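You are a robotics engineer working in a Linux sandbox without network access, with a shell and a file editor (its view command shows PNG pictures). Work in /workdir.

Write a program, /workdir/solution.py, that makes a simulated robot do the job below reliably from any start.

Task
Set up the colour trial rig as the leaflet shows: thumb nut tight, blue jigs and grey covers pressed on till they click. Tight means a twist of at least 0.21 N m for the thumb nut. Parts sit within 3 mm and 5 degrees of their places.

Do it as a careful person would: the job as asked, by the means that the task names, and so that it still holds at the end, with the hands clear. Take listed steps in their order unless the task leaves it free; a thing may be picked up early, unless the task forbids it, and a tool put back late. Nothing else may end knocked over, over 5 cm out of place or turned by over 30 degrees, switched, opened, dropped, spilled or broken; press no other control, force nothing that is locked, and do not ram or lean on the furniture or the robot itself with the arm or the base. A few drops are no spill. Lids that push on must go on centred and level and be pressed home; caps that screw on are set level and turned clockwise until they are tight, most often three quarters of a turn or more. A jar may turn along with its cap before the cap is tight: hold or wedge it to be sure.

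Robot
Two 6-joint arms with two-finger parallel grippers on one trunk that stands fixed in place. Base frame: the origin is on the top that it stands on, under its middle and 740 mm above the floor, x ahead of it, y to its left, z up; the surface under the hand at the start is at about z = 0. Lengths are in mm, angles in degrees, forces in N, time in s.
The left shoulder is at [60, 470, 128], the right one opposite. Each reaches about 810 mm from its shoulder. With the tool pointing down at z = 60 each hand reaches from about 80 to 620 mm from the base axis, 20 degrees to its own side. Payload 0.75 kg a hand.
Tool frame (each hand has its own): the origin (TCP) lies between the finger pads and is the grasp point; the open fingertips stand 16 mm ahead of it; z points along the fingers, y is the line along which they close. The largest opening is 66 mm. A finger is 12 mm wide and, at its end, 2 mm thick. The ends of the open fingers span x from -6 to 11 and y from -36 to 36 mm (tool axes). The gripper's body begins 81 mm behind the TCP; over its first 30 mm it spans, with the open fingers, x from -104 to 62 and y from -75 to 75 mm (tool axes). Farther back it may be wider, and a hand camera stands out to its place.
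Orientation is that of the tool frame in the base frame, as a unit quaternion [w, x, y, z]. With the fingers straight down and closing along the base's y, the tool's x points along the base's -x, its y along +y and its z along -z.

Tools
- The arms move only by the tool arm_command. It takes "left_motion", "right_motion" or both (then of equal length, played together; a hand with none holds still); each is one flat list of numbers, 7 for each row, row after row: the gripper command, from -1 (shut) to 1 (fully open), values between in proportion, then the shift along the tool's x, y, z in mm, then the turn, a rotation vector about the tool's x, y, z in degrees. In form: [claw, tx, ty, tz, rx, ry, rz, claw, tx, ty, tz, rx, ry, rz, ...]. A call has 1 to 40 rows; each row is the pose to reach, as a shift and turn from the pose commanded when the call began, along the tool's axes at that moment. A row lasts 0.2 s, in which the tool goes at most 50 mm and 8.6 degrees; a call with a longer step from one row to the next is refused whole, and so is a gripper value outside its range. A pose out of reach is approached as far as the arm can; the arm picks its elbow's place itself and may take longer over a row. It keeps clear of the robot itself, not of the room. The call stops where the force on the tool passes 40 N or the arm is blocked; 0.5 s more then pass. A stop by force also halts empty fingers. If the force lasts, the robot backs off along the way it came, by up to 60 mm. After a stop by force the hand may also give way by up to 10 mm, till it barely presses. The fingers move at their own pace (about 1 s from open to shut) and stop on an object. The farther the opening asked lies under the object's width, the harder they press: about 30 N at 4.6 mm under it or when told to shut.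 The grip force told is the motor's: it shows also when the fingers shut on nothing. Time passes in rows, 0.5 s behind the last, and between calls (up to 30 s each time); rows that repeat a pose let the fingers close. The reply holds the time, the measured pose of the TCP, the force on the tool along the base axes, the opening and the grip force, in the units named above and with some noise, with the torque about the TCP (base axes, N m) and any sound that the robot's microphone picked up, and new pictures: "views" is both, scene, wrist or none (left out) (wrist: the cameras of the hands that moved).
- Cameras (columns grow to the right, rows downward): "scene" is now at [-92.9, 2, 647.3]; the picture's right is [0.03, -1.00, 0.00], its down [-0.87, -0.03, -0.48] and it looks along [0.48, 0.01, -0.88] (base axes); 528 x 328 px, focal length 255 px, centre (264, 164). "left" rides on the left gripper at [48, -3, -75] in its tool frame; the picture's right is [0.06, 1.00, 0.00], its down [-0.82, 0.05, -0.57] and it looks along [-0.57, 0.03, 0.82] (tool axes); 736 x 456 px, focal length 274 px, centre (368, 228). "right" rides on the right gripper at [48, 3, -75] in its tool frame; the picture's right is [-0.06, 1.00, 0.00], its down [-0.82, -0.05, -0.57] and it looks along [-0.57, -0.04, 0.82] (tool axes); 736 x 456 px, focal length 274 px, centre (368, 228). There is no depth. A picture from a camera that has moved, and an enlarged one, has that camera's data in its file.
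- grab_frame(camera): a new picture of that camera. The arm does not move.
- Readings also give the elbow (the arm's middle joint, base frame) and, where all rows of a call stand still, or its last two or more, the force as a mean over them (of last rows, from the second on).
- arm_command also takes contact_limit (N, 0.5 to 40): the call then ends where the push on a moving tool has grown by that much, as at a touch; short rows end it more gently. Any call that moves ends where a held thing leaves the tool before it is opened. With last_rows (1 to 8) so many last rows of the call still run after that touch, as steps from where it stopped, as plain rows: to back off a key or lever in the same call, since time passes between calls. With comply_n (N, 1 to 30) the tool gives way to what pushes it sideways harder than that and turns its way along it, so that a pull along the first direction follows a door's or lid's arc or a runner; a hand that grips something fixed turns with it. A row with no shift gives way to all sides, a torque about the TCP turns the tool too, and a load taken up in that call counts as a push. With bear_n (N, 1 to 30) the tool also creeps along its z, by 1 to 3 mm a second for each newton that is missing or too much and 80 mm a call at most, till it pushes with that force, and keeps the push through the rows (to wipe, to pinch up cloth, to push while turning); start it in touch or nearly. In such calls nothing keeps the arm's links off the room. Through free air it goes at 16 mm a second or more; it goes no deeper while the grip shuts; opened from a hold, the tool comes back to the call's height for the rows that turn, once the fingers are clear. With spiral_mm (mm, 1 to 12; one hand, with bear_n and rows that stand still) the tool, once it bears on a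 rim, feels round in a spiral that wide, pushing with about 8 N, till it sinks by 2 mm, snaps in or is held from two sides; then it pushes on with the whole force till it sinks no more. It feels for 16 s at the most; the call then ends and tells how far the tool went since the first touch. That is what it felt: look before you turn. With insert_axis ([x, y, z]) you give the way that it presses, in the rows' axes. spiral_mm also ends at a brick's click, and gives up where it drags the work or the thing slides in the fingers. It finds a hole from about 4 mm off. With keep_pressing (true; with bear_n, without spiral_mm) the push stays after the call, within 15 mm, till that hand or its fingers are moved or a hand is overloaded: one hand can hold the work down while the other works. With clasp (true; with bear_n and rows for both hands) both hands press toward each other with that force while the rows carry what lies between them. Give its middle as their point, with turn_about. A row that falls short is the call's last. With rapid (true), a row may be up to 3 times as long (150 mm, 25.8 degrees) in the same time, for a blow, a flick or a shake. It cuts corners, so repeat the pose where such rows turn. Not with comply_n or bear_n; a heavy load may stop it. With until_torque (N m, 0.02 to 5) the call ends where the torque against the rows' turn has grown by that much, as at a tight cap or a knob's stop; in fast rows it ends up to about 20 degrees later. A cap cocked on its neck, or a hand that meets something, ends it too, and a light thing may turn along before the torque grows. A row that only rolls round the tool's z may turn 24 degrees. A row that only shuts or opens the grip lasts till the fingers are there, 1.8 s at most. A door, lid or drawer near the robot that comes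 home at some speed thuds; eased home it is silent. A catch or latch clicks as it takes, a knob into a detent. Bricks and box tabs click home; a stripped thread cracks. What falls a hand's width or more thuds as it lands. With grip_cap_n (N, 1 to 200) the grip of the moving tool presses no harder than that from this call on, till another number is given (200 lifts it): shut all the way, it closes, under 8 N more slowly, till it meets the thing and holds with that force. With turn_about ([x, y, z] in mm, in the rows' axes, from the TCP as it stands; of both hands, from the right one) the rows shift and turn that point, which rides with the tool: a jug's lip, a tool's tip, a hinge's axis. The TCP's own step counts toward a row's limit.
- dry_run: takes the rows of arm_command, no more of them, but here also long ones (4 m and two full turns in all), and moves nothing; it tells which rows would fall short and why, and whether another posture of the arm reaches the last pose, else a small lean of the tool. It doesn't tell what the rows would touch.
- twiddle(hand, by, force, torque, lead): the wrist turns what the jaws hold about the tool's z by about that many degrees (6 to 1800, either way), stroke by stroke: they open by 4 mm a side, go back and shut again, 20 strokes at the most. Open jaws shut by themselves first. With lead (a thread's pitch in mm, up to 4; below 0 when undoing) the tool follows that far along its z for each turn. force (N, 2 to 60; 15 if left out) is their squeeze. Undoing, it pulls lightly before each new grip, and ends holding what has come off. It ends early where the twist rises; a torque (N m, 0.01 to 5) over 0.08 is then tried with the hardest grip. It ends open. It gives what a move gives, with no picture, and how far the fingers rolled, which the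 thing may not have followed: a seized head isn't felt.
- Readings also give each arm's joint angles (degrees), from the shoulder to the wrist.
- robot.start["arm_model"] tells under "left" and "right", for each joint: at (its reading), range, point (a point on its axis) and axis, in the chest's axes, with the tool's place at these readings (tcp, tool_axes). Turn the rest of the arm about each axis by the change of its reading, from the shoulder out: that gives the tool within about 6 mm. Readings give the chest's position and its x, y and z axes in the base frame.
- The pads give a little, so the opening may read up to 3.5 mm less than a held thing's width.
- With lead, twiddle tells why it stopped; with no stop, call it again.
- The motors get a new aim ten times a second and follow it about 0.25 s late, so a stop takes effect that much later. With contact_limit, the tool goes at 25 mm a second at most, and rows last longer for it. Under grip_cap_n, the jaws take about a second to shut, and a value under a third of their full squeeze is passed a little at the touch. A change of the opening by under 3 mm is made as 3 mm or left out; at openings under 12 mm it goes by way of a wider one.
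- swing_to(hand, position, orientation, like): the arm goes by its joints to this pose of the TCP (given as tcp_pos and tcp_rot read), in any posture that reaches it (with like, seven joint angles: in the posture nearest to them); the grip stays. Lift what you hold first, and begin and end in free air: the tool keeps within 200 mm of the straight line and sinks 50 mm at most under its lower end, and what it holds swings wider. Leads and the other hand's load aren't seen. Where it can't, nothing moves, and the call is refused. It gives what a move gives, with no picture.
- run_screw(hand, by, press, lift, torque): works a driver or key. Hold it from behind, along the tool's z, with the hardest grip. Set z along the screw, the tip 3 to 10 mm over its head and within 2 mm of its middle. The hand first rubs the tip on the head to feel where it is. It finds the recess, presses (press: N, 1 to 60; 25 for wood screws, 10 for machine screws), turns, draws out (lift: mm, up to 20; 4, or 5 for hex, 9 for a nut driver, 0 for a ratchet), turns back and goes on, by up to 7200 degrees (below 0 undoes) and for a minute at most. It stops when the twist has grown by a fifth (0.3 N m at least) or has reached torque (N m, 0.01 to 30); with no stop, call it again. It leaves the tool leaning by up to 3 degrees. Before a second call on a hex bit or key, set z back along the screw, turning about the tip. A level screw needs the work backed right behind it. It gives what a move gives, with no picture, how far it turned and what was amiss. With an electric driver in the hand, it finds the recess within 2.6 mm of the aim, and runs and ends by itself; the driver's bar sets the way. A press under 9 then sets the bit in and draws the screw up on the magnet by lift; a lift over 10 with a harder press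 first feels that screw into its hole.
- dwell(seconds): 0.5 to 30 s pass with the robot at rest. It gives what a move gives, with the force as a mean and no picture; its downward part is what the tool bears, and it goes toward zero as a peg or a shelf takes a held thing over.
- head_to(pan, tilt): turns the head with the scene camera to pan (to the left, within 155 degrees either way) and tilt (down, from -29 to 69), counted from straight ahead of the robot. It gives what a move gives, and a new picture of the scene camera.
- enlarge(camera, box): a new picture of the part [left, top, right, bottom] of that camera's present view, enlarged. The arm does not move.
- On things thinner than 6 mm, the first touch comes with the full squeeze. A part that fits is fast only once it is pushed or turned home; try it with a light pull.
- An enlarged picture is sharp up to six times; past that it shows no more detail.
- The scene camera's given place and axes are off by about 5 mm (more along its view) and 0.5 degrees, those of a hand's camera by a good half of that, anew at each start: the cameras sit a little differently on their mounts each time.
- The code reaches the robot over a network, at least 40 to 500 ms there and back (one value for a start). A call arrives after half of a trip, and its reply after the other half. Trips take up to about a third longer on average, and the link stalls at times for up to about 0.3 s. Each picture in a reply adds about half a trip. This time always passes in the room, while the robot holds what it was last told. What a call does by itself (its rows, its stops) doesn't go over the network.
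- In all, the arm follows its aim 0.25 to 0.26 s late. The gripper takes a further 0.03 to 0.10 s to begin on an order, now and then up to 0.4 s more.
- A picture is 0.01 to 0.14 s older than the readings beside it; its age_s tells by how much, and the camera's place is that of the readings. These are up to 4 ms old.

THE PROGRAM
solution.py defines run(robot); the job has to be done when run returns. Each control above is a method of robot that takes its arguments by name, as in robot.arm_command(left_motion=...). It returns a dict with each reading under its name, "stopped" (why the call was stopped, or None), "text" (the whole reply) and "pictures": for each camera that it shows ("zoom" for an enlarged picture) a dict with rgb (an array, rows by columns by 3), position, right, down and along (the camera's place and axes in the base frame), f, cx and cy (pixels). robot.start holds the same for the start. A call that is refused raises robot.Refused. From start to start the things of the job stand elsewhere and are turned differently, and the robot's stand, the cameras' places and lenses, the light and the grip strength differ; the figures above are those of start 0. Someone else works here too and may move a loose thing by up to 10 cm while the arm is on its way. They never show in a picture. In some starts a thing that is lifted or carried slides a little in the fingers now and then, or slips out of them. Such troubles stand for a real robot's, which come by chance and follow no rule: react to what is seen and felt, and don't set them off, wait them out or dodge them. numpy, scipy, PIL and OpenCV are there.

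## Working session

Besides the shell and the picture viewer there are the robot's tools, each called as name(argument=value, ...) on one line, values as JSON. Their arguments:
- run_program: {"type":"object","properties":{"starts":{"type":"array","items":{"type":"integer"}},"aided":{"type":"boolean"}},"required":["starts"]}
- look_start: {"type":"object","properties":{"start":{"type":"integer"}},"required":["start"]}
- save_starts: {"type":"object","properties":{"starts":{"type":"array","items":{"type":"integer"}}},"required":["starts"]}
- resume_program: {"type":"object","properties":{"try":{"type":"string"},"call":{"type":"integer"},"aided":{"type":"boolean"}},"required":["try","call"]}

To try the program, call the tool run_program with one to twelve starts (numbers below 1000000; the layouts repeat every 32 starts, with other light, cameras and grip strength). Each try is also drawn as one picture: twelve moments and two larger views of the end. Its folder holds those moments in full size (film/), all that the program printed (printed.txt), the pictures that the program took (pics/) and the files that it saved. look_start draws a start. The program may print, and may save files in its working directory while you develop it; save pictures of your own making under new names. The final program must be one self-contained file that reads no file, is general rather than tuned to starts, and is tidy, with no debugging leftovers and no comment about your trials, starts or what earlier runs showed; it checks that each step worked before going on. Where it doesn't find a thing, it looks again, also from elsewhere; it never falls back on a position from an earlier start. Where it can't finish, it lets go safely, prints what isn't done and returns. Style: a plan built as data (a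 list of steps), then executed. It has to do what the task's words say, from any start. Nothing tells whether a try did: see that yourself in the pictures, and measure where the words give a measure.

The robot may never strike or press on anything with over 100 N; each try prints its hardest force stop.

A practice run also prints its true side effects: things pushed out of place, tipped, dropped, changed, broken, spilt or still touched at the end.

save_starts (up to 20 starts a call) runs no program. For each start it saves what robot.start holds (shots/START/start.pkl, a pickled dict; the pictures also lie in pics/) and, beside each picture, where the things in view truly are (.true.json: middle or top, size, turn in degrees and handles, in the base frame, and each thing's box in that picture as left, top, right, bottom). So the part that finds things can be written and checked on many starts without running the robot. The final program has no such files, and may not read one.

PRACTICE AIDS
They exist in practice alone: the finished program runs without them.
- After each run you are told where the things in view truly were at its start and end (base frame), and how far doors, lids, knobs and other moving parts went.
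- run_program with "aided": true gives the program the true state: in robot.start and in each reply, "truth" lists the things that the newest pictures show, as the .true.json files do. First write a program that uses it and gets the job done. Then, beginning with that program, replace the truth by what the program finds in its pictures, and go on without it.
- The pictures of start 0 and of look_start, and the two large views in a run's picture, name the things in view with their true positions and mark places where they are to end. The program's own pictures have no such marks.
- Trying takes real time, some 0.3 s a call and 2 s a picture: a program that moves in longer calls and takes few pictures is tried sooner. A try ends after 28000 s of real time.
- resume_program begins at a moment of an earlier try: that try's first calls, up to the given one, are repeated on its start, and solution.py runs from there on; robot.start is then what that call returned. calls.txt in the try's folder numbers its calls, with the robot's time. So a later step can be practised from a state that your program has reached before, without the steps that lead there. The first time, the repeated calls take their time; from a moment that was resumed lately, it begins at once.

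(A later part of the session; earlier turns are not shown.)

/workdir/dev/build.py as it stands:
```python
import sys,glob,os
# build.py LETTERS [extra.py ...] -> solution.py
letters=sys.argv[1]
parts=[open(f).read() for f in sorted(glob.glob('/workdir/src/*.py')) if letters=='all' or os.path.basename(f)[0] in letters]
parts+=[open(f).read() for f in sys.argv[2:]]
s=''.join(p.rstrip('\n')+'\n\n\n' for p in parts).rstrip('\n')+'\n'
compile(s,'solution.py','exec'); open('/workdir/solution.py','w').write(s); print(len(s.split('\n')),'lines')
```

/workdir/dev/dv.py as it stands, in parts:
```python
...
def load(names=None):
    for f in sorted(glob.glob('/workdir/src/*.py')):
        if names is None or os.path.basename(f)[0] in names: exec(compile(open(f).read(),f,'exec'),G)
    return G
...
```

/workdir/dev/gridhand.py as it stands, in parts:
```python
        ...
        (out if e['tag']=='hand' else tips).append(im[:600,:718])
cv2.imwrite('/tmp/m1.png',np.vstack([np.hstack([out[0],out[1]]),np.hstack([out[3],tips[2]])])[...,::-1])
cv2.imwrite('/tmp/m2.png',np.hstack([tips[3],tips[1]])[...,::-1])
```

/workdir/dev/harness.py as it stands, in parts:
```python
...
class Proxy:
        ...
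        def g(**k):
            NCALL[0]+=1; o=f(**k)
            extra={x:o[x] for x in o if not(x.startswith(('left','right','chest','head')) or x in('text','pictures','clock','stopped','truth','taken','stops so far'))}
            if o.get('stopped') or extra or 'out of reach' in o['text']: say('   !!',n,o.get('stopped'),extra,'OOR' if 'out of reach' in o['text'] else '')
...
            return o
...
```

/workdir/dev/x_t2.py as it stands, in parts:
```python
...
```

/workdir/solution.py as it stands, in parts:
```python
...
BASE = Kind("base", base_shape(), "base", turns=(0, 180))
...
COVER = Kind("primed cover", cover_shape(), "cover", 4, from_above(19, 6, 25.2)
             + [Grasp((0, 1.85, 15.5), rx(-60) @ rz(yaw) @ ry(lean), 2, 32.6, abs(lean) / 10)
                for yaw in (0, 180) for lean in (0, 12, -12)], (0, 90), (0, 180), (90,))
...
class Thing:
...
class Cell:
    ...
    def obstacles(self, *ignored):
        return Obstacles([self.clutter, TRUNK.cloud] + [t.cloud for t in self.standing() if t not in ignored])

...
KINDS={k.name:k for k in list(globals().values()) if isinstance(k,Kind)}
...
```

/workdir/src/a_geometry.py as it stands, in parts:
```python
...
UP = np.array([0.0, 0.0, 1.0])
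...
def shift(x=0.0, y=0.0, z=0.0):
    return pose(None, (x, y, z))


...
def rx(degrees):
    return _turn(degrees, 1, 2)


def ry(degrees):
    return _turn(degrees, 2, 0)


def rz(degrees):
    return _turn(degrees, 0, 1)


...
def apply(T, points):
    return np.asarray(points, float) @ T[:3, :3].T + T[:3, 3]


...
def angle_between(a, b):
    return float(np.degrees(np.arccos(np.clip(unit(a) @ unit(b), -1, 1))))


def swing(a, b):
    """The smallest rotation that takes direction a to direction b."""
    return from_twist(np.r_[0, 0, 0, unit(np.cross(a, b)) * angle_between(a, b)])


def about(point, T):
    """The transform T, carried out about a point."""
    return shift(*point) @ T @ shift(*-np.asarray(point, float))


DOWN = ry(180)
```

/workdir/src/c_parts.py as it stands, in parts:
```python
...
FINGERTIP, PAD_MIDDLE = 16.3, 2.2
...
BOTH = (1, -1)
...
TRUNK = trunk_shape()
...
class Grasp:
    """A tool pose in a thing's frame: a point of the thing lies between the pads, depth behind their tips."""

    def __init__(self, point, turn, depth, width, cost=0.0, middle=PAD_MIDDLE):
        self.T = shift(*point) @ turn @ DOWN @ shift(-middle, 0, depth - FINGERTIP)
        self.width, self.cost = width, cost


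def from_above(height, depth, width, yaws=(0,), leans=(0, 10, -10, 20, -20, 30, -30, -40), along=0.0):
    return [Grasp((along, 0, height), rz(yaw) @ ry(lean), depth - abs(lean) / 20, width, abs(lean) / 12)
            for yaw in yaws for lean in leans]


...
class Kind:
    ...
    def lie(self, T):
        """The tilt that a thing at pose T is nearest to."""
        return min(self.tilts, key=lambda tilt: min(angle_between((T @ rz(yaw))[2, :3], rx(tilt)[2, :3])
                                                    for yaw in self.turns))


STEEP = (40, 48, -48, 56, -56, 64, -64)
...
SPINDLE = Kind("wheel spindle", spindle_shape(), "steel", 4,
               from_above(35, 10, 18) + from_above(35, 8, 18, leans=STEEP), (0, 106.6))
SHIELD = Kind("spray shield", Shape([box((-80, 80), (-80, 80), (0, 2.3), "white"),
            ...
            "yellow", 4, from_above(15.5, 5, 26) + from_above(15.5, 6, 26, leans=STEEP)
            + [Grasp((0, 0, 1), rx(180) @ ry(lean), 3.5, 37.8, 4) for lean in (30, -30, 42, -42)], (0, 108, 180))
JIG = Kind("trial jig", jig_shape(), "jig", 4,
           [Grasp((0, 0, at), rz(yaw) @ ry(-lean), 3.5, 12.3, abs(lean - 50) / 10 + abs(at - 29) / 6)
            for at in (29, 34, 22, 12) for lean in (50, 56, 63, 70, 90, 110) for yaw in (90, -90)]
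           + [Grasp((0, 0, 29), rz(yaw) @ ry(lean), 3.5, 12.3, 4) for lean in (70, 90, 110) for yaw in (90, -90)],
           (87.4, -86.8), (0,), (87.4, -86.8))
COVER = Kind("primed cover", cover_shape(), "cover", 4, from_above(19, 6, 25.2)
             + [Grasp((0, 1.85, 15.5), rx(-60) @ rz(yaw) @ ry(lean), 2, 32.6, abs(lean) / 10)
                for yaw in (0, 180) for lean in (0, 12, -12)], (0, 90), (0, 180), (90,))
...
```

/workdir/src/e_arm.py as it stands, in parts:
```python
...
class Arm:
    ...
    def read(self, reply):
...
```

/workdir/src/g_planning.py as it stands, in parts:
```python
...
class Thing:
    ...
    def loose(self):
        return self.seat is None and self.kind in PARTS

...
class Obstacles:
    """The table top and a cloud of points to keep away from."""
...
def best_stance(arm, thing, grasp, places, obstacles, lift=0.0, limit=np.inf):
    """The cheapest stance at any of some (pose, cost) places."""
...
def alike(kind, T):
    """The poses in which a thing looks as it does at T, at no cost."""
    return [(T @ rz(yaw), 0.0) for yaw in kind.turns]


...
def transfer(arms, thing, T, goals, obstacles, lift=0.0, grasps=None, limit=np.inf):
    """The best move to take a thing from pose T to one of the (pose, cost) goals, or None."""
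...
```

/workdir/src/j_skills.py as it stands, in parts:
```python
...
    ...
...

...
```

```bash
        missing = {kind: 1 for kind in FIXTURES if not any(t.kind is kind for t in self.things)}
        if missing:
            self.things += find(Overhead(view, self.things), missing, self.things)
            self.rig = next((t for t in self.things if t.kind is BASE), None)
        self.clutter = self.take_stock(view).clutter(self.things)

    def align_scene(self):
        """Corrects the scene camera's place, so that it shows the rig where the hands found it."""
        view = self.scene_view()
        given, points = view.T, corners((-85, 85), (-85, 85), [30])
        pixels = view.project(apply(self.rig.surveyed, points))

        def misfit(twist):
            view.T = given @ from_twist(twist)
            return np.r_[(view.project(apply(self.rig.T, points)) - pixels).ravel() / 0.5, twist / (4, 4, 7, 0.5, 0.5, 0.5)]

        self.scene_error = from_twist(least_squares(misfit, np.zeros(6)).x)
        self.things = [self.rig]
        self.read_scene()

    def take_stock(self, view, centre=None, radius=np.inf):
        """Brings the loose things up to date: all of them, or those that a hand sees round a point."""
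        close = centre is not None
        old = [t for t in self.loose() if not close or np.linalg.norm(t.middle - centre) < radius]
        known = [t for t in self.standing() if t not in old]
        flat = Overhead(view, known)
        region = BENCH & (np.linalg.norm(GRID - view.on_level(view.project(centre), 0), axis=2) < radius) if close else BENCH
        self.things = [t for t in self.things if t not in old]
        wanted = {kind: kind.count - sum(t.kind is kind for t in self.things) for kind in PARTS}
        found = find(flat, wanted, known, region, self.upset, old)
        for new in found:
            same = [t for t in old if t.kind is new.kind and np.linalg.norm(t.middle - new.middle) < 25]
            thing = min(same, key=lambda t: np.linalg.norm(t.middle - new.middle), default=new)
            if close or not thing.seen_close or np.linalg.norm(thing.middle - new.middle) > 8:
                thing.T, thing.seen_close = new.T, close
            thing.merit = new.merit
            self.things.append(thing)
            self.clutter = self.clutter[np.linalg.norm((self.clutter - thing.middle)[:, :2], axis=1) > thing.shape.radius + 15]
            old = [t for t in old if t is not thing]
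        for thing in old:
            if not flat.refutes(thing) and sum(t.kind is thing.kind for t in self.things) < thing.kind.count:
                thing.merit = 0.0
                self.things.append(thing)
        return flat

    # Looking with the hands

    def view(self, arm):
        view = hand_view(arm, arm.picture())
        view.screens = [(TRUNK, np.eye(4))] + ([(arm.load.shape, arm.pose @ arm.load.grip)] if arm.load else [])
        return view

    def calibrate(self, arm):
        """Looks at the base from many sides, to learn where the hand and its camera truly are."""
        for q in farthest_apart(self.viewpoints(arm, apply(self.rig.T, (0, 0, 30)), 250, (10, 25, 40), 45), 9):
            self.travel(arm, q, FULL_OPENING, margin=35)
            view = self.view(arm)
            found = seek_landmark(BASE.shape, self.rig.T, view, 20 if arm.calibrated else 46)
            if found.support > 0.65:
                self.sightings.append(Sighting(arm, arm.joints, self.rig, view, found))
                adjust(self.arms, self.sightings)
                arm.calibrated = sum(s.arm is arm for s in self.sightings) >= 3

    def look_for(self, thing, arm):
        """Looks at a loose thing from where the hand is. Returns whether it is there."""
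        view, centre = self.view(arm), thing.middle
        for radius in (thing.shape.radius + 65, 200):
            self.take_stock(view, centre, radius)
            if thing in self.things:
                return thing.merit > 0
        return False

    def search(self, kind):
        """Goes over the table with the hands' cameras till a loose thing of a kind shows."""
        self.upset.add(kind)
        for x, y in ((150, 0), (0, -200), (150, -330), (-170, -330), (-170, 0), (0, 200), (-170, 280), (180, 300)):
            target = self.rig.T[:3, 3] + (x, y, 0)
            postures = [(arm, q) for arm in self.arms for q in self.viewpoints(arm, target, 300, (0, 15, 30), 25)]
            if postures and not self.loose(kind):
                arm, q = min(postures, key=lambda option: strain(option[1]) + 5 * option[0].tool(option[1])[2, 2])
                self.travel(arm, q, FULL_OPENING)
                self.take_stock(self.view(arm), target, 240)

    def drift(self, view):
        """The small move that takes the rig from where it is known to where this view shows it."""
        members = [t for t in self.things if t is self.rig or (t.seat and t.kind not in (JIG, COVER))]
        assembly = joined([(t.shape, inv(self.rig.T) @ t.T) for t in members])
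        others = [(t.shape, t.T) for t in self.things if t.seat and t not in members]
        found = fit(assembly, self.rig.T, [view], (1.5, 1.5, 1, 0.25, 0.25, 0.3), (8, 5, 4, 3, 3), others)
        return found.T @ inv(self.rig.T)

    def refit(self, thing, view, sigma, T=None):
        """Fits a thing near its known pose, or near T."""
        return fit(thing.shape, thing.T if T is None else T, [view], sigma, (12, 8, 6, 4, 3, 3), self.neighbours(thing))

    def check_grip(self, arm, view):
        """Measures how the load lies in the hand; it may have slid along the pads or swung between them."""
        load, tool, view.screens = arm.load, arm.pose, []

        def measured(slide):
            return fit(load.shape, tool @ from_twist(slide) @ load.grip, [view], (2, 0.6, 2, 1, 3, 1),
                       (12, 8, 6, 4, 3, 3), frame=tool)

        found = measured(np.zeros(6))
        if found.support < 0.8:
            down = -tool[2, :3] * (1, 0, 1)
            slides = [np.r_[down * mm, 0, turn, 0] for mm in (0, 4, 8) for turn in (0, -9, 9, -18, 18)]
            best = max(map(measured, slides[1:]), key=lambda other: other.support)
            found = best if best.support > found.support + 0.06 else found
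        load.grip = inv(tool) @ found.T
        view.screens = [(TRUNK, np.eye(4)), (load.shape, found.T)]
        return found
'''
open(p,'w').write(s)
p='src/a_geometry.py'; s=open(p).read()
s=s.replace("from scipy.spatial import Conv","from scipy.optimize import least_squares\nfrom scipy.spatial import Conv")
open(p,'w').write(s)
E
cat > src/j_skills.py <<'E'
# --------------------------------------------------------------------------
# Taking things and putting them down
# --------------------------------------------------------------------------


def clearing(cell, things):
    """A move that takes one of some things out of the way, or None."""
    for thing in things:
        obstacles = cell.obstacles(thing)
        spots = [s for s in free_spots(thing, obstacles, cell.rig) if np.linalg.norm(s[0] - thing.middle[:2]) > 90]
        move = (righting(cell.arms, thing, thing.T, spots, obstacles) or
                transfer(cell.arms, thing, thing.T, releases(thing, spots, [thing.kind.lie(thing.T)]), obstacles))
        if move:
            return move
    return None


def next_move(cell, kind, goals, lift):
    """The best move toward getting a thing of a kind to one of the goals: straight there, or by way of the table."""
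    arms, loose = cell.arms, cell.loose()
    in_the_way = [t for t in loose if t.kind is not kind and (
        t in lying_over(cell.rig, cell.rig.T, loose) or t in lying_over(Thing(kind, goals[0][0]), goals[0][0], loose))]
    covered = {t: lying_over(t, t.T, loose) for t in cell.loose(kind)}
    things = [t for t in covered if not covered[t]]
    move = clearing(cell, in_the_way or ([] if things else sum(covered.values(), [])))
    if move:
        return move

    def direct(thing, T, obstacles):
        move = transfer(arms, thing, T, goals, obstacles, lift)
        return move and move._replace(final=True)

    def righted(thing, T, obstacles):
        return righting(arms, thing, T, free_spots(thing, obstacles, cell.rig), obstacles)

    def restaged(thing, T, obstacles):
        return restaging(arms, thing, free_spots(thing, obstacles, cell.rig), obstacles,
                         lambda there: direct(thing, there, obstacles) or righted(thing, there, obstacles))

    things = sorted(things or covered, key=lambda t: np.linalg.norm(t.middle - cell.rig.middle))
    for way in (direct, righted, restaged):
        moves = []
        for thing in things:
            if way is not restaged or not moves:
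                moves += filter(None, [way(thing, thing.T, cell.obstacles(thing))])
        if moves:
            return min(moves, key=lambda m: m.cost - m.thing.seen_close + 3 * (m.thing.merit == 0))
    for thing in things:
        move = clearing(cell, sorted((t for t in loose if t is not thing and np.linalg.norm(t.middle - thing.middle) < 130),
                                     key=lambda t: np.linalg.norm(t.middle - thing.middle)))
        if move:
            return move
    raise Trouble("no way to take a %s" % kind.name)


def close_in(arm, T, back):
    """Goes to the tool pose T along the fingers, from that far back."""
    arm.settle(T @ shift(z=12 - back), 2, 3)
    arm.glide(T @ shift(z=-14), 12)
    arm.settle(T @ shift(z=-12), 2, 5, 2)
    arm.glide(T, 5)
    arm.settle(T, 1.2, 0.9, 3)


def grip(cell, thing, pick):
    """Shuts the fingers on a thing, coming from the stance's hover."""
    arm = pick.arm
    close_in(arm, pick.place @ pick.grasp.T, np.linalg.norm(pick.way(pick.empty)))
    arm.set_opening(0)
    if not -6 < arm.width - pick.grasp.width < 3:
        raise Trouble("the %s was missed" % thing.kind.name)
    arm.load = Load(thing, inv(pick.grasp.T), pick)


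def confirmed(cell, move):
    """Looks at the thing from the hover. Returns the move fitted to what is seen, or None if it has to be planned anew."""
    thing, pick = move.thing, move.pick
    cell.travel(pick.arm, pick.empty, pick.opening)
    if not cell.look_for(thing, pick.arm):
        thing.failures[pick.arm, pick.grasp] += 1
        return None
    place = min((T for T, _ in alike(thing.kind, thing.T)), key=lambda T: np.abs(T - pick.place)[:3, :3].sum())
    change = to_twist(inv(pick.place) @ place)
    if np.linalg.norm(change[:3]) > 15 or np.linalg.norm(change[3:]) > 12:
        return None
    pick = stance(pick.arm, thing, pick.grasp, place, cell.obstacles(thing))
    if pick and abs(pick.opening - pick.arm.opening) > 2:
        pick.arm.set_opening(pick.opening)
    return pick and move._replace(pick=pick)


def let_go(put):
    """Opens the fingers and draws them back."""
    arm = put.arm
    if arm.load:
        arm.load.thing.T = arm.pose @ arm.load.grip
    arm.set_opening(put.opening)
    arm.load = None
    arm.glide(shift(*put.way(put.empty)) @ arm.pose, 12)


def set_down(cell, put):
    """Lays the load on the table and looks how it has come to lie."""
    arm, load, thing = put.arm, put.arm.load, put.arm.load.thing
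    cell.travel(arm, put.loaded)
    cell.check_grip(arm, cell.view(arm))
    T = put.place @ put.grasp.T
    lowest = [apply(place, thing.shape.points)[:, 2].min() for place in (put.place, T @ load.grip)]
    T = shift(z=lowest[0] - lowest[1]) @ T
    arm.glide(shift(z=6) @ T, 10)
    arm.glide(shift(z=-0.5) @ T, 4, free=False)
    let_go(put)
    lie = thing.kind.lie(thing.T)
    cell.upset |= {thing.kind} if lie not in thing.kind.usual else set()
    level = min((rx(lie) @ rz(yaw) for yaw in thing.kind.turns), key=lambda R: angle_between(R[2, :3], thing.T[2, :3]))
    thing.T = about(thing.middle, swing(thing.T[:3, :3] @ level[2, :3], UP)) @ thing.T
    thing.T = shift(z=-apply(thing.T, thing.shape.points)[:, 2].min()) @ thing.T
    cell.look_for(thing, arm)


def fetch(cell, kind, goals, lift):
    """Takes up a thing of a kind so that it can go to one of the goals. Returns the stance for that."""
    for _ in range(12):
        if not cell.loose(kind):
            cell.upset.add(kind)
            cell.survey()
            cell.search(kind)
        if not cell.loose(kind):
            raise Trouble("no %s is to be seen" % kind.name)
        move = confirmed(cell, next_move(cell, kind, goals, lift))
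        if move:
            thing, pick, arm = move.thing, move.pick, move.pick.arm
            thing.failures[arm, pick.grasp] += 1
            grip(cell, thing, pick)
            cell.check_grip(arm, cell.view(arm))
            arm.glide(shift(*pick.way(pick.loaded)) @ arm.pose, 12)
            if move.final:
                return move.put
            set_down(cell, move.put)
            thing.failures.clear()
    raise Trouble("no %s could be taken up" % kind.name)


def make_safe(cell):
    """After a trouble: puts a load back where it was taken from, and draws the hand clear."""
    arm = cell.at_work
    if arm is None:
        return
    arm.read(cell.robot.dwell(seconds=0.5))
    if arm.load and arm.width < arm.load.origin.grasp.width - 7:
        cell.upset.add(arm.load.thing.kind)
        cell.things.remove(arm.load.thing) if arm.load.thing.loose else None
        arm.load = None
    elif arm.load and arm.load.thing.loose:
        rise(cell, arm, UP)
        set_down(cell, arm.load.origin)
    elif arm.squeeze > 5 and arm.width > 3:
        arm.load = None
        arm.set_opening(arm.width + 10)
    rise(cell, arm, -arm.pose[:3, 2])


def rise(cell, arm, direction):
    """Moves in a straight line till the hand and its load are in free air."""
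    obstacles, goal = cell.obstacles(), None
    for distance in range(0, 130, 10):
        q = arm.solve(shift(*(direction * distance)) @ arm.pose, 1)
        if q is None:
            break
        goal = arm.tool(q)
        if obstacles.clearance(arm, q, arm.width, arm.load) >= ROOMY:
            break
    if goal is not None:
        arm.glide(goal, 8, free=False)
E
cat > src/k_assembly.py <<'E'
# --------------------------------------------------------------------------
# Putting the rig together
# --------------------------------------------------------------------------

SEARCH = [(0, 0), (0, 0)] + [tuple(ring(radius, 0, n=6)[k, :2]) for radius in (1.3, 2.5) for k in (0, 3, 1, 4, 2, 5)]
HEAD_GRASPS = [g for along in (19, -19) for g in from_above(88, 4, 20, (0, 180), (0, 12, -12), along)]
CROWN_GRASPS = from_above(19, 5, 25.2, (0, 180), (0, 12, -12))


class Seat:
    """A place on the rig. catches are the heights over it at which the part may land on a rim on its way down."""

    def __init__(self, name, kind, T, catches, host=None):
        self.name, self.kind, self.T, self.catches, self.host = name, kind, T, catches, host
        self.thing = None


def align(cell, put, seat):
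    """Hovers over the seat, measuring both the grip and the rig. Returns the pose that the load is to reach."""
    arm, load = put.arm, put.arm.load
    cell.travel(arm, put.loaded)
    for _ in range(2):
        view = cell.view(arm)
        cell.check_grip(arm, view)
        if seat.host:
            host = seat.host.thing
            place = cell.refit(host, view, (1.5, 1.5, 1, 0.5, 0.5, 3)).T @ inv(host.T) @ put.place
        else:
            place = cell.drift(view) @ put.place
        arm.glide(shift(z=seat.catches[0] + 7) @ place @ inv(load.grip), 10)
    return place


def thread_on(arm, place, catches):
    """Lowers the load past each catch, trying a little to the sides where it lands on a rim."""
    def above(height, aside=(0, 0)):
        return shift(*aside, height) @ place @ inv(arm.load.grip)

    for catch in catches:
        for aside in SEARCH:
            if catch == catches[0]:
                arm.settle(above(catch + 3, aside), 0.5, 2)
            else:
                arm.glide(above(catch + 3, aside), 5, free=False)
            arm.glide(above(catch - 8, aside), 3, free=False)
            if (arm.pose @ arm.load.grip)[2, 3] - place[2, 3] < catch - 3.5:
                break
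        else:
            raise Trouble("the %s does not go on" % arm.load.thing.kind.name)
    return above


def inspect(cell, seat, arm, sigma=(1.5, 1.5, 4, 1.5, 1.5, 4)):
    """Measures how the part lies in its seat: its shift and turn from there, in the seat's axes."""
    view, thing = cell.view(arm), seat.thing
    drift = cell.drift(view)
    found = cell.refit(thing, view, sigma, drift @ thing.T)
    if found.support < 0.5:
        thing.seat = seat.thing = None
        cell.upset.add(thing.kind)
        raise Trouble("the %s is not in its place" % seat.name)
    seen, goal = inv(drift) @ found.T, cell.rig.T @ seat.T
    turns = [heading((inv(goal) @ seen)[:3, 0])] if thing.shape.round else thing.kind.turns
    return min((to_twist(inv(goal) @ seen @ rz(-yaw)) for yaw in turns), key=lambda twist: abs(twist[5])), seen


def put_on(cell, seat):
    """Fetches a part and slides it down onto its seat."""
    kind, goal = seat.kind, cell.rig.T @ seat.T
    if seat.host:
        goal = seat.host.thing.T @ inv(seat.host.T) @ seat.T
    goals = [(goal @ rz(yaw), abs(yaw) / 180) for yaw in range(-180, 180, 15)] if kind is JIG else alike(kind, goal)
    put = fetch(cell, kind, goals, seat.catches[0])
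    arm, thing = put.arm, put.arm.load.thing
    above = thread_on(arm, align(cell, put, seat), seat.catches)
    arm.glide(above(-1), 5, free=False)
    let_go(put)
    thing.T, thing.seat, seat.thing = shift(z=max(thing.T[2, 3] - goal[2, 3], 0)) @ put.place, seat, thing
    error, seen = inspect(cell, seat, arm)
    thing.T = seen if kind in (JIG, COVER) else put.place
E
cat > dev/harness.py <<'E'
import pickle,os,time,base64,zlib,sys,re,traceback
np.set_printoptions(precision=2,suppress=True,linewidth=190)
LOG=[]; OUT=open('trace.txt','w'); NCALL=[0]; T00=time.process_time()
def say(*a): print('[%d]'%NCALL[0],*a,file=OUT,flush=True)
class Proxy:
    def __init__(s,r): s.r=r; s.start=r.start; s.Refused=r.Refused; s.truth={}
    def __getattr__(s,n):
        f=getattr(s.r,n)
        def g(**k):
            NCALL[0]+=1; o=f(**k)
            extra={x:o[x] for x in o if not(x.startswith(('left','right','chest','head')) or x in('text','pictures','clock','stopped','truth','taken','stops so far'))}
            if o.get('stopped') or extra or 'out of reach' in o['text']: say('   !!',n,o.get('stopped'),extra,'OOR' if 'out of reach' in o['text'] else '')
            if n in('twiddle',) or re.search('click|thud|sound|crack',o['text']): say('   TEXT',' | '.join(l for l in o['text'].split('\n') if not l.startswith(('left_','right_','chest','head ','truth')))[:600])
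            if o.get('truth'): TRUTH[:]=o['truth']
            return o
        return g
TRUTH=[]
def short(T):
    return '(%.1f %.1f %.1f | tilt %.1f yaw %.1f)'%(*T[:3,3],angle_between(T[:3,2],UP),heading(T[:3,0]))
def overlay(tag,view,items):
    im=view.rgb.copy()
    for shape,T,col in items:
        P=outline(shape,T,view,3.0)[0]
        for u,v in view.project(apply(T,P)): im[int(v),int(u)]=col
    cv2.putText(im,'%d %s'%(NCALL[0],tag),(3,14),0,0.5,(255,255,0),1,cv2.LINE_AA)
    cv2.imwrite('v_%04d_%s.jpg'%(NCALL[0],tag.replace(' ','_')),im[...,::-1],[cv2.IMWRITE_JPEG_QUALITY,88])
def wrapm(cls,name):
    def deco(h):
        f=getattr(cls,name); setattr(cls,name,lambda s,*a,**k:h(f,s,*a,**k))
    return deco
def wrapf(name):
    def deco(h):
        if name in globals(): f=globals()[name]; globals()[name]=lambda *a,**k:h(f,*a,**k)
    return deco
@wrapm(Arm,'follow')
def _(f,s,path,*a,**k):
    try: f(s,path,*a,**k)
    finally:
        G=s.tool(path[-1]); P=s.pose; e=to_twist(inv(G)@P)
        say('  %s n=%d to'%(s.name[0],len(path)),G[:3,3].round(1),'err',(P[:3,3]-G[:3,3]).round(1),'%.1fdeg'%np.linalg.norm(e[3:]),'F',s.force.round(0),'w %.1f'%s.width,k.get('push',''))
MOT=[]
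@wrapm(Arm,'send')
def _(f,s,aims,*a,**k):
    c=s.command; j=s.joints; r=False
    try: f(s,aims,*a,**k); r=True
    finally: MOT.append(dict(call=NCALL[0],arm=s.name,step=inv(c)@aims[-1],j0=j,j=s.joints,ok=r,stand=s.stand,force=s.force,n=len(aims),load=s.load and s.load.thing.kind.name,clock=s.reply['clock']))
@wrapm(Arm,'learn')
def _(f,s,goal,lead,travel):
    MOT[-1].update(goal=goal-s.offsets,lead=lead,travel=travel); f(s,goal,lead,travel)
@wrapm(Arm,'set_opening')
def _(f,s,o,*a,**k):
    P=s.pose; r=f(s,o,*a,**k); say('  open %.1f -> %.1f  %.0fN moved'%(o,s.width,s.squeeze),(s.pose[:3,3]-P[:3,3]).round(1)); return r
def listing(s): return [(t.kind.name,t.T,t.seat and t.seat.name,t.merit,t.seen_close) for t in s.things]
@wrapm(Cell,'view')
def _(f,s,arm):
    v=f(s,arm); LOG.append(dict(call=NCALL[0],arm=arm.name,jpg=cv2.imencode('.png',v.rgb)[1],T=v.T,f=v.f,c=v.c,tool=arm.pose,width=arm.width,load=arm.load and (arm.load.thing.kind.name,arm.load.grip),things=listing(s),truth=list(TRUTH),upset=[k.name for k in s.upset])); return v
@wrapm(Cell,'take_stock')
def _(f,s,view,centre=None,radius=np.inf):
    before={t:t.middle for t in s.things}; t0=time.process_time(); r=f(s,view,centre,radius)
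    L=[t for t in s.loose() if centre is None or t not in before or np.linalg.norm(t.middle-centre)<radius]
    say(' stock %.1fs'%(time.process_time()-t0),'; '.join('%s %.2f %s t%.0f %s'%(t.kind.name.split()[-1],t.merit,t.middle.round().astype(int),angle_between(t.T[:3,2],UP),'d%.1f'%np.linalg.norm(t.middle-before[t]) if t in before else 'NEW') for t in L),*['GONE '+t.kind.name for t in before if t not in s.things])
    overlay('stock',view,[(t.shape,t.T,(0,255,0) if t.merit else (255,0,0)) for t in L])
    if centre is None: LOG.append(dict(call=NCALL[0],arm='scene',jpg=cv2.imencode('.jpg',view.rgb,[cv2.IMWRITE_JPEG_QUALITY,97])[1],T=view.T,f=view.f,c=view.c,things=listing(s),upset=[k.name for k in s.upset]))
    return r
@wrapm(Cell,'refit')
def _(f,s,thing,view,*a,**k):
    F=f(s,thing,view,*a,**k); say(' refit',thing.kind.name,'%.2f n=%d'%(F.support,F.count),short(F.T),'moved',(apply(F.T,thing.shape.centre)-thing.middle).round(1)); overlay('refit',view,[(thing.shape,F.T,(0,255,0))]); return F
@wrapm(Cell,'check_grip')
def _(f,s,arm,view,*a,**k):
    g=arm.load.grip; F=f(s,arm,view,*a,**k); say(' grip %.2f n=%d'%(F.support,F.count),'change',to_twist(arm.load.grip@inv(g)).round(1)); sc,view.screens=view.screens,[]; overlay('grip',view,[(arm.load.shape,F.T,(0,255,0))]); view.screens=sc; return F
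@wrapm(Cell,'drift')
def _(f,s,view,*a,**k):
    D=f(s,view,*a,**k); say(' drift',to_twist(inv(s.rig.T)@D@s.rig.T).round(2)); return D
@wrapf('next_move')
def _(f,*a,**k):
    t0=time.process_time(); m=f(*a,**k); say('MOVE %.1fs'%(time.process_time()-t0),m.thing.kind.name,m.thing.middle.round(),m.pick.arm.name,'final' if m.final else 'to %s'%short(m.put.place),'cost %.1f grasp %d'%(m.cost,m.thing.kind.grasps.index(m.pick.grasp)),'open',m.pick.opening,m.put.opening,m.pick.empty.round(0),m.put.loaded.round(0)); return m
@wrapf('inspect')
def _(f,cell,seat,*a,**k):
    r=f(cell,seat,*a,**k); say('INSPECT',seat.name,r[0].round(1)); return r
KINDS={k.name:k for k in list(globals().values()) if isinstance(k,Kind)}
def snapshot(cell,tag,extra=None):
    st=dict(call=NCALL[0],arms=[{k:v for k,v in a.__dict__.items() if k not in('robot','reply','load')} for a in cell.arms],things=listing(cell),clutter=cell.clutter.astype('f2'),at=cell.at_work and cell.at_work.name,upset=[k.name for k in cell.upset],scene_error=cell.scene_error,extra=extra)
    pickle.dump(st,open('state_%04d_%s.pkl'%(NCALL[0],tag.replace(' ','_')),'wb')); say('== state',tag,'cpu %.0f'%(time.process_time()-T00))
def restore(robot,st,seats):
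    cell=Cell.__new__(Cell); cell.robot=robot; cell.arms=[]; cell.sightings=[]; cell.scene=None
    for d in st['arms']: a=Arm.__new__(Arm); a.__dict__.update(d); a.robot=robot; a.load=None; cell.arms.append(a)
    cell.things=[]
    for n,T,seat,merit,close in st['things']:
        t=Thing(KINDS[n],T,merit); t.seen_close=close; cell.things.append(t)
        if seat: t.seat=next(x for x in seats if x.name==seat); t.seat.thing=t
    cell.rig=next(t for t in cell.things if t.kind is BASE); cell.clutter=st['clutter'].astype(float); cell.at_work=next((a for a in cell.arms if a.name==st['at']),None); NCALL[0]=st['call']
    cell.upset={KINDS[n] for n in st['upset']}; cell.scene_error=st['scene_error']
    return cell
def finish(): pickle.dump(MOT,open('mot.pkl','wb')); pickle.dump(LOG,open('log.pkl','wb')); OUT.flush()
STATE=None
E
cat > dev/x_t2.py <<'E'
CORNERS=[("far left",42.43,42.43),("near left",-42.43,42.43),("far right",42.43,-42.43),("near right",-42.43,-42.43)]
def seats():
    S=[Seat("drive wheel",WHEEL,shift(z=30),(62,25))]+[Seat(n+" spindle",SPINDLE,shift(x,y,30),(22,)) for n,x,y in CORNERS]
    S+=[Seat("spray shield",SHIELD,shift(z=55),(56,37,26)),Seat("thumb nut",NUT,shift(z=74),(18,))]
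    S+=[Seat(n+" cone",CONE,shift(x,y,57.3),(54,23)) for n,x,y in CORNERS]
    J=[Seat(n+" jig",JIG,shift(x,y,81)@rz(-90),(30,)) for n,x,y in CORNERS]
    return S+J+[Seat(n+" cover",COVER,shift(x,y,152)@rz(-90),(29,),j) for (n,x,y),j in zip(CORNERS,J)]
def run(robot):
    robot=Proxy(robot); S=seats()
    try:
        if STATE: cell=restore(robot,STATE,S)
        else:
            cell=Cell(robot)
            for a in cell.arms: a.sweep([cell.parking(a)])
            cell.survey()
            for a in cell.arms[::-1]: cell.calibrate(a); say(a.offsets,a.stand,short(cell.rig.T))
            cell.park(); cell.align_scene(); say('scene',to_twist(cell.scene_error),len(cell.clutter))
            snapshot(cell,'cal')
        for s in S[:6]:
            for k in range(4):
                if s.thing: break
                try: put_on(cell,s); snapshot(cell,s.name)
                except Trouble as e: say('TROUBLE',e); print(s.name,e); make_safe(cell); cell.survey()
    except Exception as e: traceback.print_exc(file=sys.stdout)
    finish()
E
cat > dev/plan.py <<'E'
# offline planning check with perfect execution
import os,pickle,time,sys; os.chdir('/tmp'); L=list(map(int,sys.argv[1:]))
exec(open('/workdir/solution.py').read())
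class Rb: start=pickle.load(open('/workdir/shots/0/start.pkl','rb'))
LAYS=pickle.load(open('/workdir/dev/layouts17.pkl','rb'))
for n in L or LAYS:
    cell=Cell(Rb); cell.things=[Thing(KINDS[k],T,1) for k,T in LAYS[n]]; cell.rig=next(t for t in cell.things if t.kind is BASE); out=[]; t0=time.time()
    for a in cell.arms: a.joints=cell.parking(a)
    for seat in seats():
        kind,goal=seat.kind,cell.rig.T@seat.T
        goals=[(goal@rz(yaw),abs(yaw)/180) for yaw in range(-180,180,15)] if kind is JIG else alike(kind,goal)
        try:
            for k in range(6):
                t1=time.time(); m=next_move(cell,kind,goals,seat.catches[0]); t=m.thing; a=m.pick.arm; dt=time.time()-t1
                route(a,m.pick.empty,cell.obstacles(),m.pick.opening); a.joints=m.pick.loaded; a.load=Load(t,inv(m.pick.grasp.T)); route(a,m.put.loaded,cell.obstacles(),m.pick.grasp.width); a.load=None; a.joints=m.put.empty
                out.append('%s%s%s:%d/%.0f%s'%('' if m.final else '~',t.kind.name.split()[-1][:3],a.name[0].upper(),t.kind.grasps.index(m.pick.grasp),m.cost,'[%.0fs]'%dt if dt>5 else ''))
                if m.final: t.T=goal; t.seat=seat; seat.thing=t; break
                t.T=m.put.place; lie=t.kind.lie(t.T)
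                level=min((rx(lie)@rz(yaw) for yaw in t.kind.turns),key=lambda R:angle_between(R[2,:3],t.T[2,:3]))
                t.T=about(t.middle,swing(t.T[:3,:3]@level[2,:3],UP))@t.T; t.T=shift(z=-apply(t.T,t.shape.points)[:,2].min())@t.T
            else: out.append('LOOP')
        except Trouble as e:
            out.append('FAIL(%s)'%e)
            for a in cell.arms: a.load=None
    print(n,'%.0fs'%(time.time()-t0),' '.join(out),flush=True)
E
python3 dev/det.py > /dev/null; python3 dev/build.py all dev/harness.py dev/x_t2.py && timeout 500 python3 dev/plan.py 0 14
```

```text
1938 lines
0 27s wheL:0/1[6s] spiL:0/0 spiL:0/0 spiL:4/2 spiL:2/1 shiL:24/1 nutL:0/2 conL:0/0 conL:0/0 conR:2/1 conR:2/1 jigR:1/4 jigR:1/5 jigR:1/4 FAIL(no way to take a trial jig) ~covR:11/8 covR:7/6 covR:8/4 covR:8/4 FAIL(no way to take a primed cover)
14 19s ~jigR:5/7 wheR:4/3 spiR:2/1 spiL:6/3 spiR:6/5 spiL:12/10 shiR:28/4 nutR:0/1 conR:0/0 conR:0/0 conR:0/0 conR:0/0 jigR:1/3 jigR:3/5 jigR:5/6 jigR:43/11 ~covR:11/7 covR:0/0 covR:8/4 ~covR:8/8 covR:0/1 covR:8/6
```

```bash
cd /workdir && python3 - <<'E'
p='src/c_parts.py'; s=open(p).read()
s=s.replace('''    """A tool pose in a thing's frame: a point of the thing lies between the pads, depth behind their tips."""

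    def __init__(self, point, turn, depth, width, cost=0.0, middle=PAD_MIDDLE):
        self.T = shift(*point) @ turn @ DOWN @ shift(-middle, 0, depth - FINGERTIP)
        self.width, self.cost = width, cost
''','''    """A tool pose in a thing's frame: a point of the thing lies between the pads, depth behind their tips.
    A rough grasp is only for moving the thing about on the table."""

    def __init__(self, point, turn, depth, width, cost=0.0, rough=False):
        self.T = shift(*point) @ turn @ DOWN @ shift(-PAD_MIDDLE, 0, depth - FINGERTIP)
        self.width, self.cost, self.rough = width, cost, rough
''')
s=s.replace('''def from_above(height, depth, width, yaws=(0,), leans=(0, 10, -10, 20, -20, 30, -30, -40), along=0.0):
    return [Grasp((along, 0, height), rz(yaw) @ ry(lean), depth - abs(lean) / 20, width, abs(lean) / 12)
''','''def from_above(height, depth, width, yaws=(0,), leans=(0, 10, -10, 20, -20, 30, -30, -40), along=0.0, rough=False):
    return [Grasp((along, 0, height), rz(yaw) @ ry(lean), depth - abs(lean) / 20, width, abs(lean) / 12, rough)
''').replace("leans=STEEP)","leans=STEEP, rough=True)").replace("3.5, 37.8, 4)","3.5, 37.8, 4, True)").replace("2, 32.6, abs(lean) / 10)","2, 32.6, abs(lean) / 10, True)")
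s=s.replace('''           [Grasp((0, 0, at), rz(yaw) @ ry(-lean), 3.5, 12.3, abs(lean - 50) / 10 + abs(at - 29) / 6)
            for at in (29, 34, 22, 12) for lean in (50, 56, 63, 70, 90, 110) for yaw in (90, -90)]
           + [Grasp((0, 0, 29), rz(yaw) @ ry(lean), 3.5, 12.3, 4) for lean in (70, 90, 110) for yaw in (90, -90)],
''','''           [Grasp((0, 0, at), rz(yaw) @ ry(-lean), 3.5, 12.3, abs(lean - 50) / 10 + abs(at - 29) / 6)
            for at in (29, 34, 22) for lean in (50, 56, 63, 70) for yaw in (90, -90)]
           + [Grasp((0, 0, at), rz(yaw) @ ry(way * lean), 3.5, 12.3, 1 + abs(lean - 90) / 12 + abs(at - 34) / 6, True)
              for at in (34, 22, 10) for lean in (90, 72, 108, 125) for yaw in (90, -90) for way in BOTH],
''')
open(p,'w').write(s)
p='src/j_skills.py'; s=open(p).read()
s=s.replace('''    def direct(thing, T, obstacles):
        move = transfer(arms, thing, T, goals, obstacles, lift)
        return move and move._replace(final=True)
''','''    def direct(thing, T, obstacles, limit=np.inf):
        move = transfer(arms, thing, T, goals, obstacles, lift, [g for g in kind.grasps if not g.rough], limit)
        return move and move._replace(final=True)

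    def easy(thing, T, obstacles):
        return direct(thing, T, obstacles, 7.5)
''').replace("for way in (direct, righted, restaged):","for way in (easy, righted, restaged, direct):")
s=s.replace('''def next_move(''','''def hemmed_in(cell, seats):
    """The loose things that the hands could not take once the rig has grown up to their turn."""
    found, grown_up = [], []
    for kind, group in itertools.groupby(seats, lambda seat: seat.kind):
        grown_up += [apply(cell.rig.T @ seat.T, kind.shape.cloud) for seat in group]
        fixed = Obstacles(grown_up + [TRUNK.cloud] + [t.cloud for t in cell.things if not t.loose])
        found += [t for t in cell.loose(kind) if np.linalg.norm(t.middle - cell.rig.middle) < 260 and not any(
            best_stance(arm, t, grasp, alike(kind, t.T), fixed) for grasp in kind.grasps for arm in cell.arms)]
    return found


def next_move(''')
open(p,'w').write(s)
p='dev/plan.py'; s=open(p).read()
s=s.replace('''    for seat in seats():
''','''    for t in hemmed_in(cell,seats()):
        m=clearing(cell,[t]); out.append('HEM-%s%s'%(t.kind.name.split()[-1],'' if m else '-FAIL'))
        if m: t.T=m.put.place; lie=t.kind.lie(t.T); level=min((rx(lie)@rz(yaw) for yaw in t.kind.turns),key=lambda R:angle_between(R[2,:3],t.T[2,:3])); t.T=about(t.middle,swing(t.T[:3,:3]@level[2,:3],UP))@t.T; t.T=shift(z=-apply(t.T,t.shape.points)[:,2].min())@t.T
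    for seat in seats():
''')
open(p,'w').write(s)
E
python3 dev/build.py all dev/harness.py dev/x_t2.py && (timeout 560 python3 dev/plan.py 0 1 2 3 4 5 6 7 > /tmp/a.txt & timeout 560 python3 dev/plan.py 8 9 10 11 13 14 16 17 21; wait; cat /tmp/a.txt)
```

```text
1954 lines
8 39s HEM-jig wheR:0/0 spiR:0/0 spiL:2/1 spiR:4/2 spiL:6/4 shiL:20/5 nutR:1/2 conR:2/1 conR:0/0 conR:2/1 conR:4/2 jigR:3/4 jigR:9/6 jigR:5/5 ~jigR:40/13[17s] jigR:1/5 ~covR:8/8 covR:2/3 ~covR:11/9 covR:0/1 ~covR:11/10 covR:0/0 ~covR:11/10 covR:0/0
9 53s HEM-cover-FAIL wheL:2/1 spiL:0/0 spiL:0/0 spiL:4/2 spiL:6/3 shiL:24/1 nutL:0/2 conL:4/3 conR:4/2 conR:2/1 conL:6/4 jigR:1/3 jigR:1/5 ~jigR:27/11[25s] jigR:3/4 FAIL(no way to take a trial jig) ~covR:8/7 covL:2/2 ~covR:11/8 covR:6/5 ~covR:11/10 covR:4/4 FAIL(no way to take a primed cover)
10 19s HEM-cover-FAIL wheR:0/0 spiL:4/2 spiL:2/1 spiL:6/6 spiL:6/4 shiL:20/4 nutR:4/4 conR:2/1 conR:0/0 conR:0/0 conR:2/1 jigR:1/3 jigR:9/5 jigR:3/4 jigR:5/7 ~covR:11/8 covR:4/3 ~covR:11/8 covR:0/1 ~covR:8/8 covR:0/1 FAIL(no way to take a primed cover)
11 19s HEM-jig-FAIL HEM-cover-FAIL wheL:2/1 spiL:0/0 spiL:0/0 spiL:4/2 spiL:2/1 shiL:24/1 nutL:0/2 conL:0/1 conR:4/2 conR:2/1 conR:2/2 jigR:1/3 jigR:5/6 jigR:7/7 FAIL(no way to take a trial jig) FAIL(no free way for the right arm) FAIL(no free way for the right arm) FAIL(no free way for the right arm) FAIL(no free way for the right arm)
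13 43s HEM-cover-FAIL wheR:0/0 spiR:4/2 spiL:2/1 spiR:7/5 spiL:6/4 shiL:20/4 nutL:4/5 conR:2/1 conR:0/0 conR:0/0 conR:0/0 jigR:1/4 jigR:7/6 jigR:3/5 ~jigR:24/10[21s] jigR:1/5 ~covR:8/8 covR:4/3 ~covR:11/9 covR:0/1 FAIL(no way to take a primed cover) FAIL(no way to take a primed cover)
14 38s HEM-jig wheR:4/3 spiR:2/1 spiL:6/3 spiR:6/5 ~spiL:2/5 spiR:2/2 shiR:28/4 nutR:0/1 conR:0/0 conR:0/0 conR:0/0 conR:0/0 jigR:1/3 jigR:3/5 jigR:5/6 ~jigR:40/14[18s] jigR:1/5 ~covR:11/7 covR:0/0 ~covR:11/7 covR:0/0 ~covR:8/8 covR:0/1 ~covR:8/9 covR:0/0
16 18s HEM-cover wheL:2/1 spiL:0/0 spiL:0/0 spiL:4/2 spiL:2/1 shiL:18/2 nutL:2/2 conR:2/2 conR:0/1 conR:0/1 conR:2/2 jigR:1/5 jigR:5/6 jigR:1/4 jigR:5/7 covR:4/4 ~covR:11/8 covR:2/2 ~covR:11/8 covR:0/1 FAIL(no way to take a primed cover)
17 14s HEM-cover-FAIL wheL:0/0 spiL:0/0 spiL:0/0 spiL:2/1 spiL:0/0 shiL:24/1 nutR:2/3 conR:4/2 conR:2/2 conR:0/1 conR:0/0 jigR:1/3 jigR:3/6 jigR:1/5 jigR:7/7 ~covR:8/8 FAIL(no free way for the right arm) covR:4/4 FAIL(no free way for the right arm) FAIL(no free way for the right arm)
21 106s HEM-jig wheR:0/0 spiR:2/1 spiL:2/1 spiL:6/6 spiL:5/4 shiL:20/4 nutL:4/4 conR:2/1 conR:0/0 conR:4/2 conL:6/3 jigR:1/4 jigR:3/6 ~jigL:39/20[20s] ~jigL:24/9[25s] jigR:1/5 ~jigR:24/8[39s] jigR:1/5 ~covR:8/7 covR:4/3 ~covR:8/8 covR:0/1 ~covR:8/9 covR:0/0 ~covR:8/9 covR:0/0
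0 32s HEM-cover-FAIL wheL:0/1 spiL:0/0 spiL:0/0 spiL:4/2 spiL:2/1 shiL:24/1 nutL:0/2 conL:0/0 conL:0/0 conR:2/1 conR:2/1 jigR:1/4 jigR:1/5 jigR:1/4 ~jigL:60/21[10s] jigL:1/5 ~covR:11/8 covL:7/5 ~covR:11/8 covR:6/4 ~covR:8/9 covR:4/4 FAIL(no way to take a primed cover)
1 24s wheL:2/1 spiL:0/0 spiL:0/0 spiL:4/2 spiL:0/1 shiL:32/1 nutR:2/3 conL:2/1 conL:2/1 conR:2/1 conR:0/0 jigR:1/3 jigR:7/7 jigR:5/6 ~jigR:24/10[15s] jigR:1/5 ~covR:8/8 covR:7/6 FAIL(no free way for the right arm) FAIL(no free way for the right arm) FAIL(no free way for the right arm)
2 20s wheL:0/1 spiL:0/0 spiL:0/0 spiL:4/2 spiL:2/1 shiL:0/2 nutL:0/2 conL:4/2 conR:4/2 conR:2/1 FAIL(no free way for the right arm) jigR:1/3 jigR:1/5 jigR:1/4 FAIL(no free way for the right arm) FAIL(no free way for the right arm) FAIL(no free way for the right arm) FAIL(no free way for the right arm) FAIL(no free way for the right arm)
3 50s wheL:2/1 spiL:0/0 spiL:0/0 spiL:4/2 spiL:2/1 shiL:24/1 nutL:0/2 conL:0/0 conL:0/0 conR:2/1 conL:2/3 jigR:1/4 ~jigR:43/13[11s] jigR:1/4 jigR:15/7 ~jigR:24/9[18s] jigR:1/5 ~covR:11/8 covR:7/6 ~covR:8/8 covR:6/5 ~covR:11/9 covR:4/4 ~covR:8/9 covR:2/1
4 12s HEM-jig-FAIL wheL:0/1 spiL:0/0 spiL:0/0 spiL:4/2 spiL:2/1 shiL:24/1 nutR:2/2 conL:0/0 conL:2/1 conR:2/1 conR:4/2 jigR:1/3 jigR:3/6 jigR:1/7 FAIL(no way to take a trial jig) ~covR:8/8 covR:7/6 ~covR:11/8 covR:4/4 ~covR:8/8 covR:4/3 FAIL(no way to take a primed cover)
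5 48s wheL:2/2 spiL:2/1 spiL:0/0 spiL:6/3 spiL:2/2 shiL:18/2 nutL:2/3 conL:2/1 conR:2/1 conR:0/0 conR:2/2 jigR:3/4 jigR:5/6 jigR:1/6 ~jigR:27/11[20s] jigR:1/4 ~covR:8/7 covL:4/4 ~covR:11/8 covL:2/1 ~covR:11/8 covR:2/2 ~covR:8/9 covR:0/0
6 48s wheR:2/1 spiL:4/2 spiL:2/1 spiL:6/6 spiL:6/4 shiL:20/4 nutR:0/2 conR:2/1 conR:0/0 conR:0/0 conR:0/0 jigR:3/3 jigR:5/5 jigR:1/5 ~jigR:24/9[24s] jigR:1/5 ~covR:11/8 covR:4/3 ~covR:11/8 covR:2/1 ~covR:8/8 covR:0/1 ~covR:11/11 covR:0/0
7 17s HEM-jig-FAIL HEM-cover-FAIL wheL:2/1 spiL:0/0 spiL:0/0 spiL:4/2 spiL:2/1 ~jigL:25/5 shiL:34/2 nutL:0/2 conL:2/1 conR:4/2 conR:2/1 conR:0/0 jigL:0/3 jigR:3/5 jigR:1/5 FAIL(no way to take a trial jig) ~covR:8/8 covL:2/3 FAIL(no way to take a primed cover) FAIL(no way to take a primed cover) FAIL(no way to take a primed cover)
```

```bash
cd /workdir && cat > dev/top.py <<'E'
import os,pickle,time,sys; os.chdir('/tmp'); L=list(map(int,sys.argv[1:]))
exec(open('/workdir/solution.py').read())
class Rb: start=pickle.load(open('/workdir/shots/0/start.pkl','rb'))
LAYS=pickle.load(open('/workdir/dev/layouts17.pkl','rb')); ims=[]
for n in L or LAYS:
    cell=Cell(Rb); cell.things=[Thing(KINDS[k],T,1) for k,T in LAYS[n]]; cell.rig=next(t for t in cell.things if t.kind is BASE)
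    im=np.full((330,420,3),255,'u1'); f=lambda P:np.c_[(cell.rig.T[1,3]+240-P[:,1])*.58,(620-P[:,0])*.58].astype(np.int32)
    fixed=Obstacles([TRUNK.cloud]+[t.cloud for t in cell.things if not t.loose])
    for s in TRUNK.solids: cv2.polylines(im,[cv2.convexHull(f(s.points))],True,(90,90,90))
    for t in cell.things:
        col=(0,0,0)
        if t.loose:
            ok=lambda O:any(best_stance(a,t,g,alike(t.kind,t.T),O) for g in t.kind.grasps for a in cell.arms)
            col=(0,150,0) if ok(cell.obstacles(t)) else (255,120,0) if ok(fixed) else (0,0,255)
        for i,s in enumerate(t.shape.solids):
            H=cv2.convexHull(f(apply(t.T,s.points)))
            cv2.fillConvexPoly(im,H,col) if t.kind is COVER and i==0 else cv2.polylines(im,[H],True,col)
    cv2.putText(im,str(n),(3,16),0,.6,(0,0,0),2); im[0]=0; im[:,0]=0; ims.append(im)
while len(ims)%4: ims.append(im*0)
cv2.imwrite('/tmp/m1.png',np.vstack([np.hstack(ims[i:i+4]) for i in range(0,len(ims),4)]))
E
python3 dev/top.py 0 1 2 3 4 7 8 9 10 11 13 14 16 17 21 5
```

```text
(no output)
```

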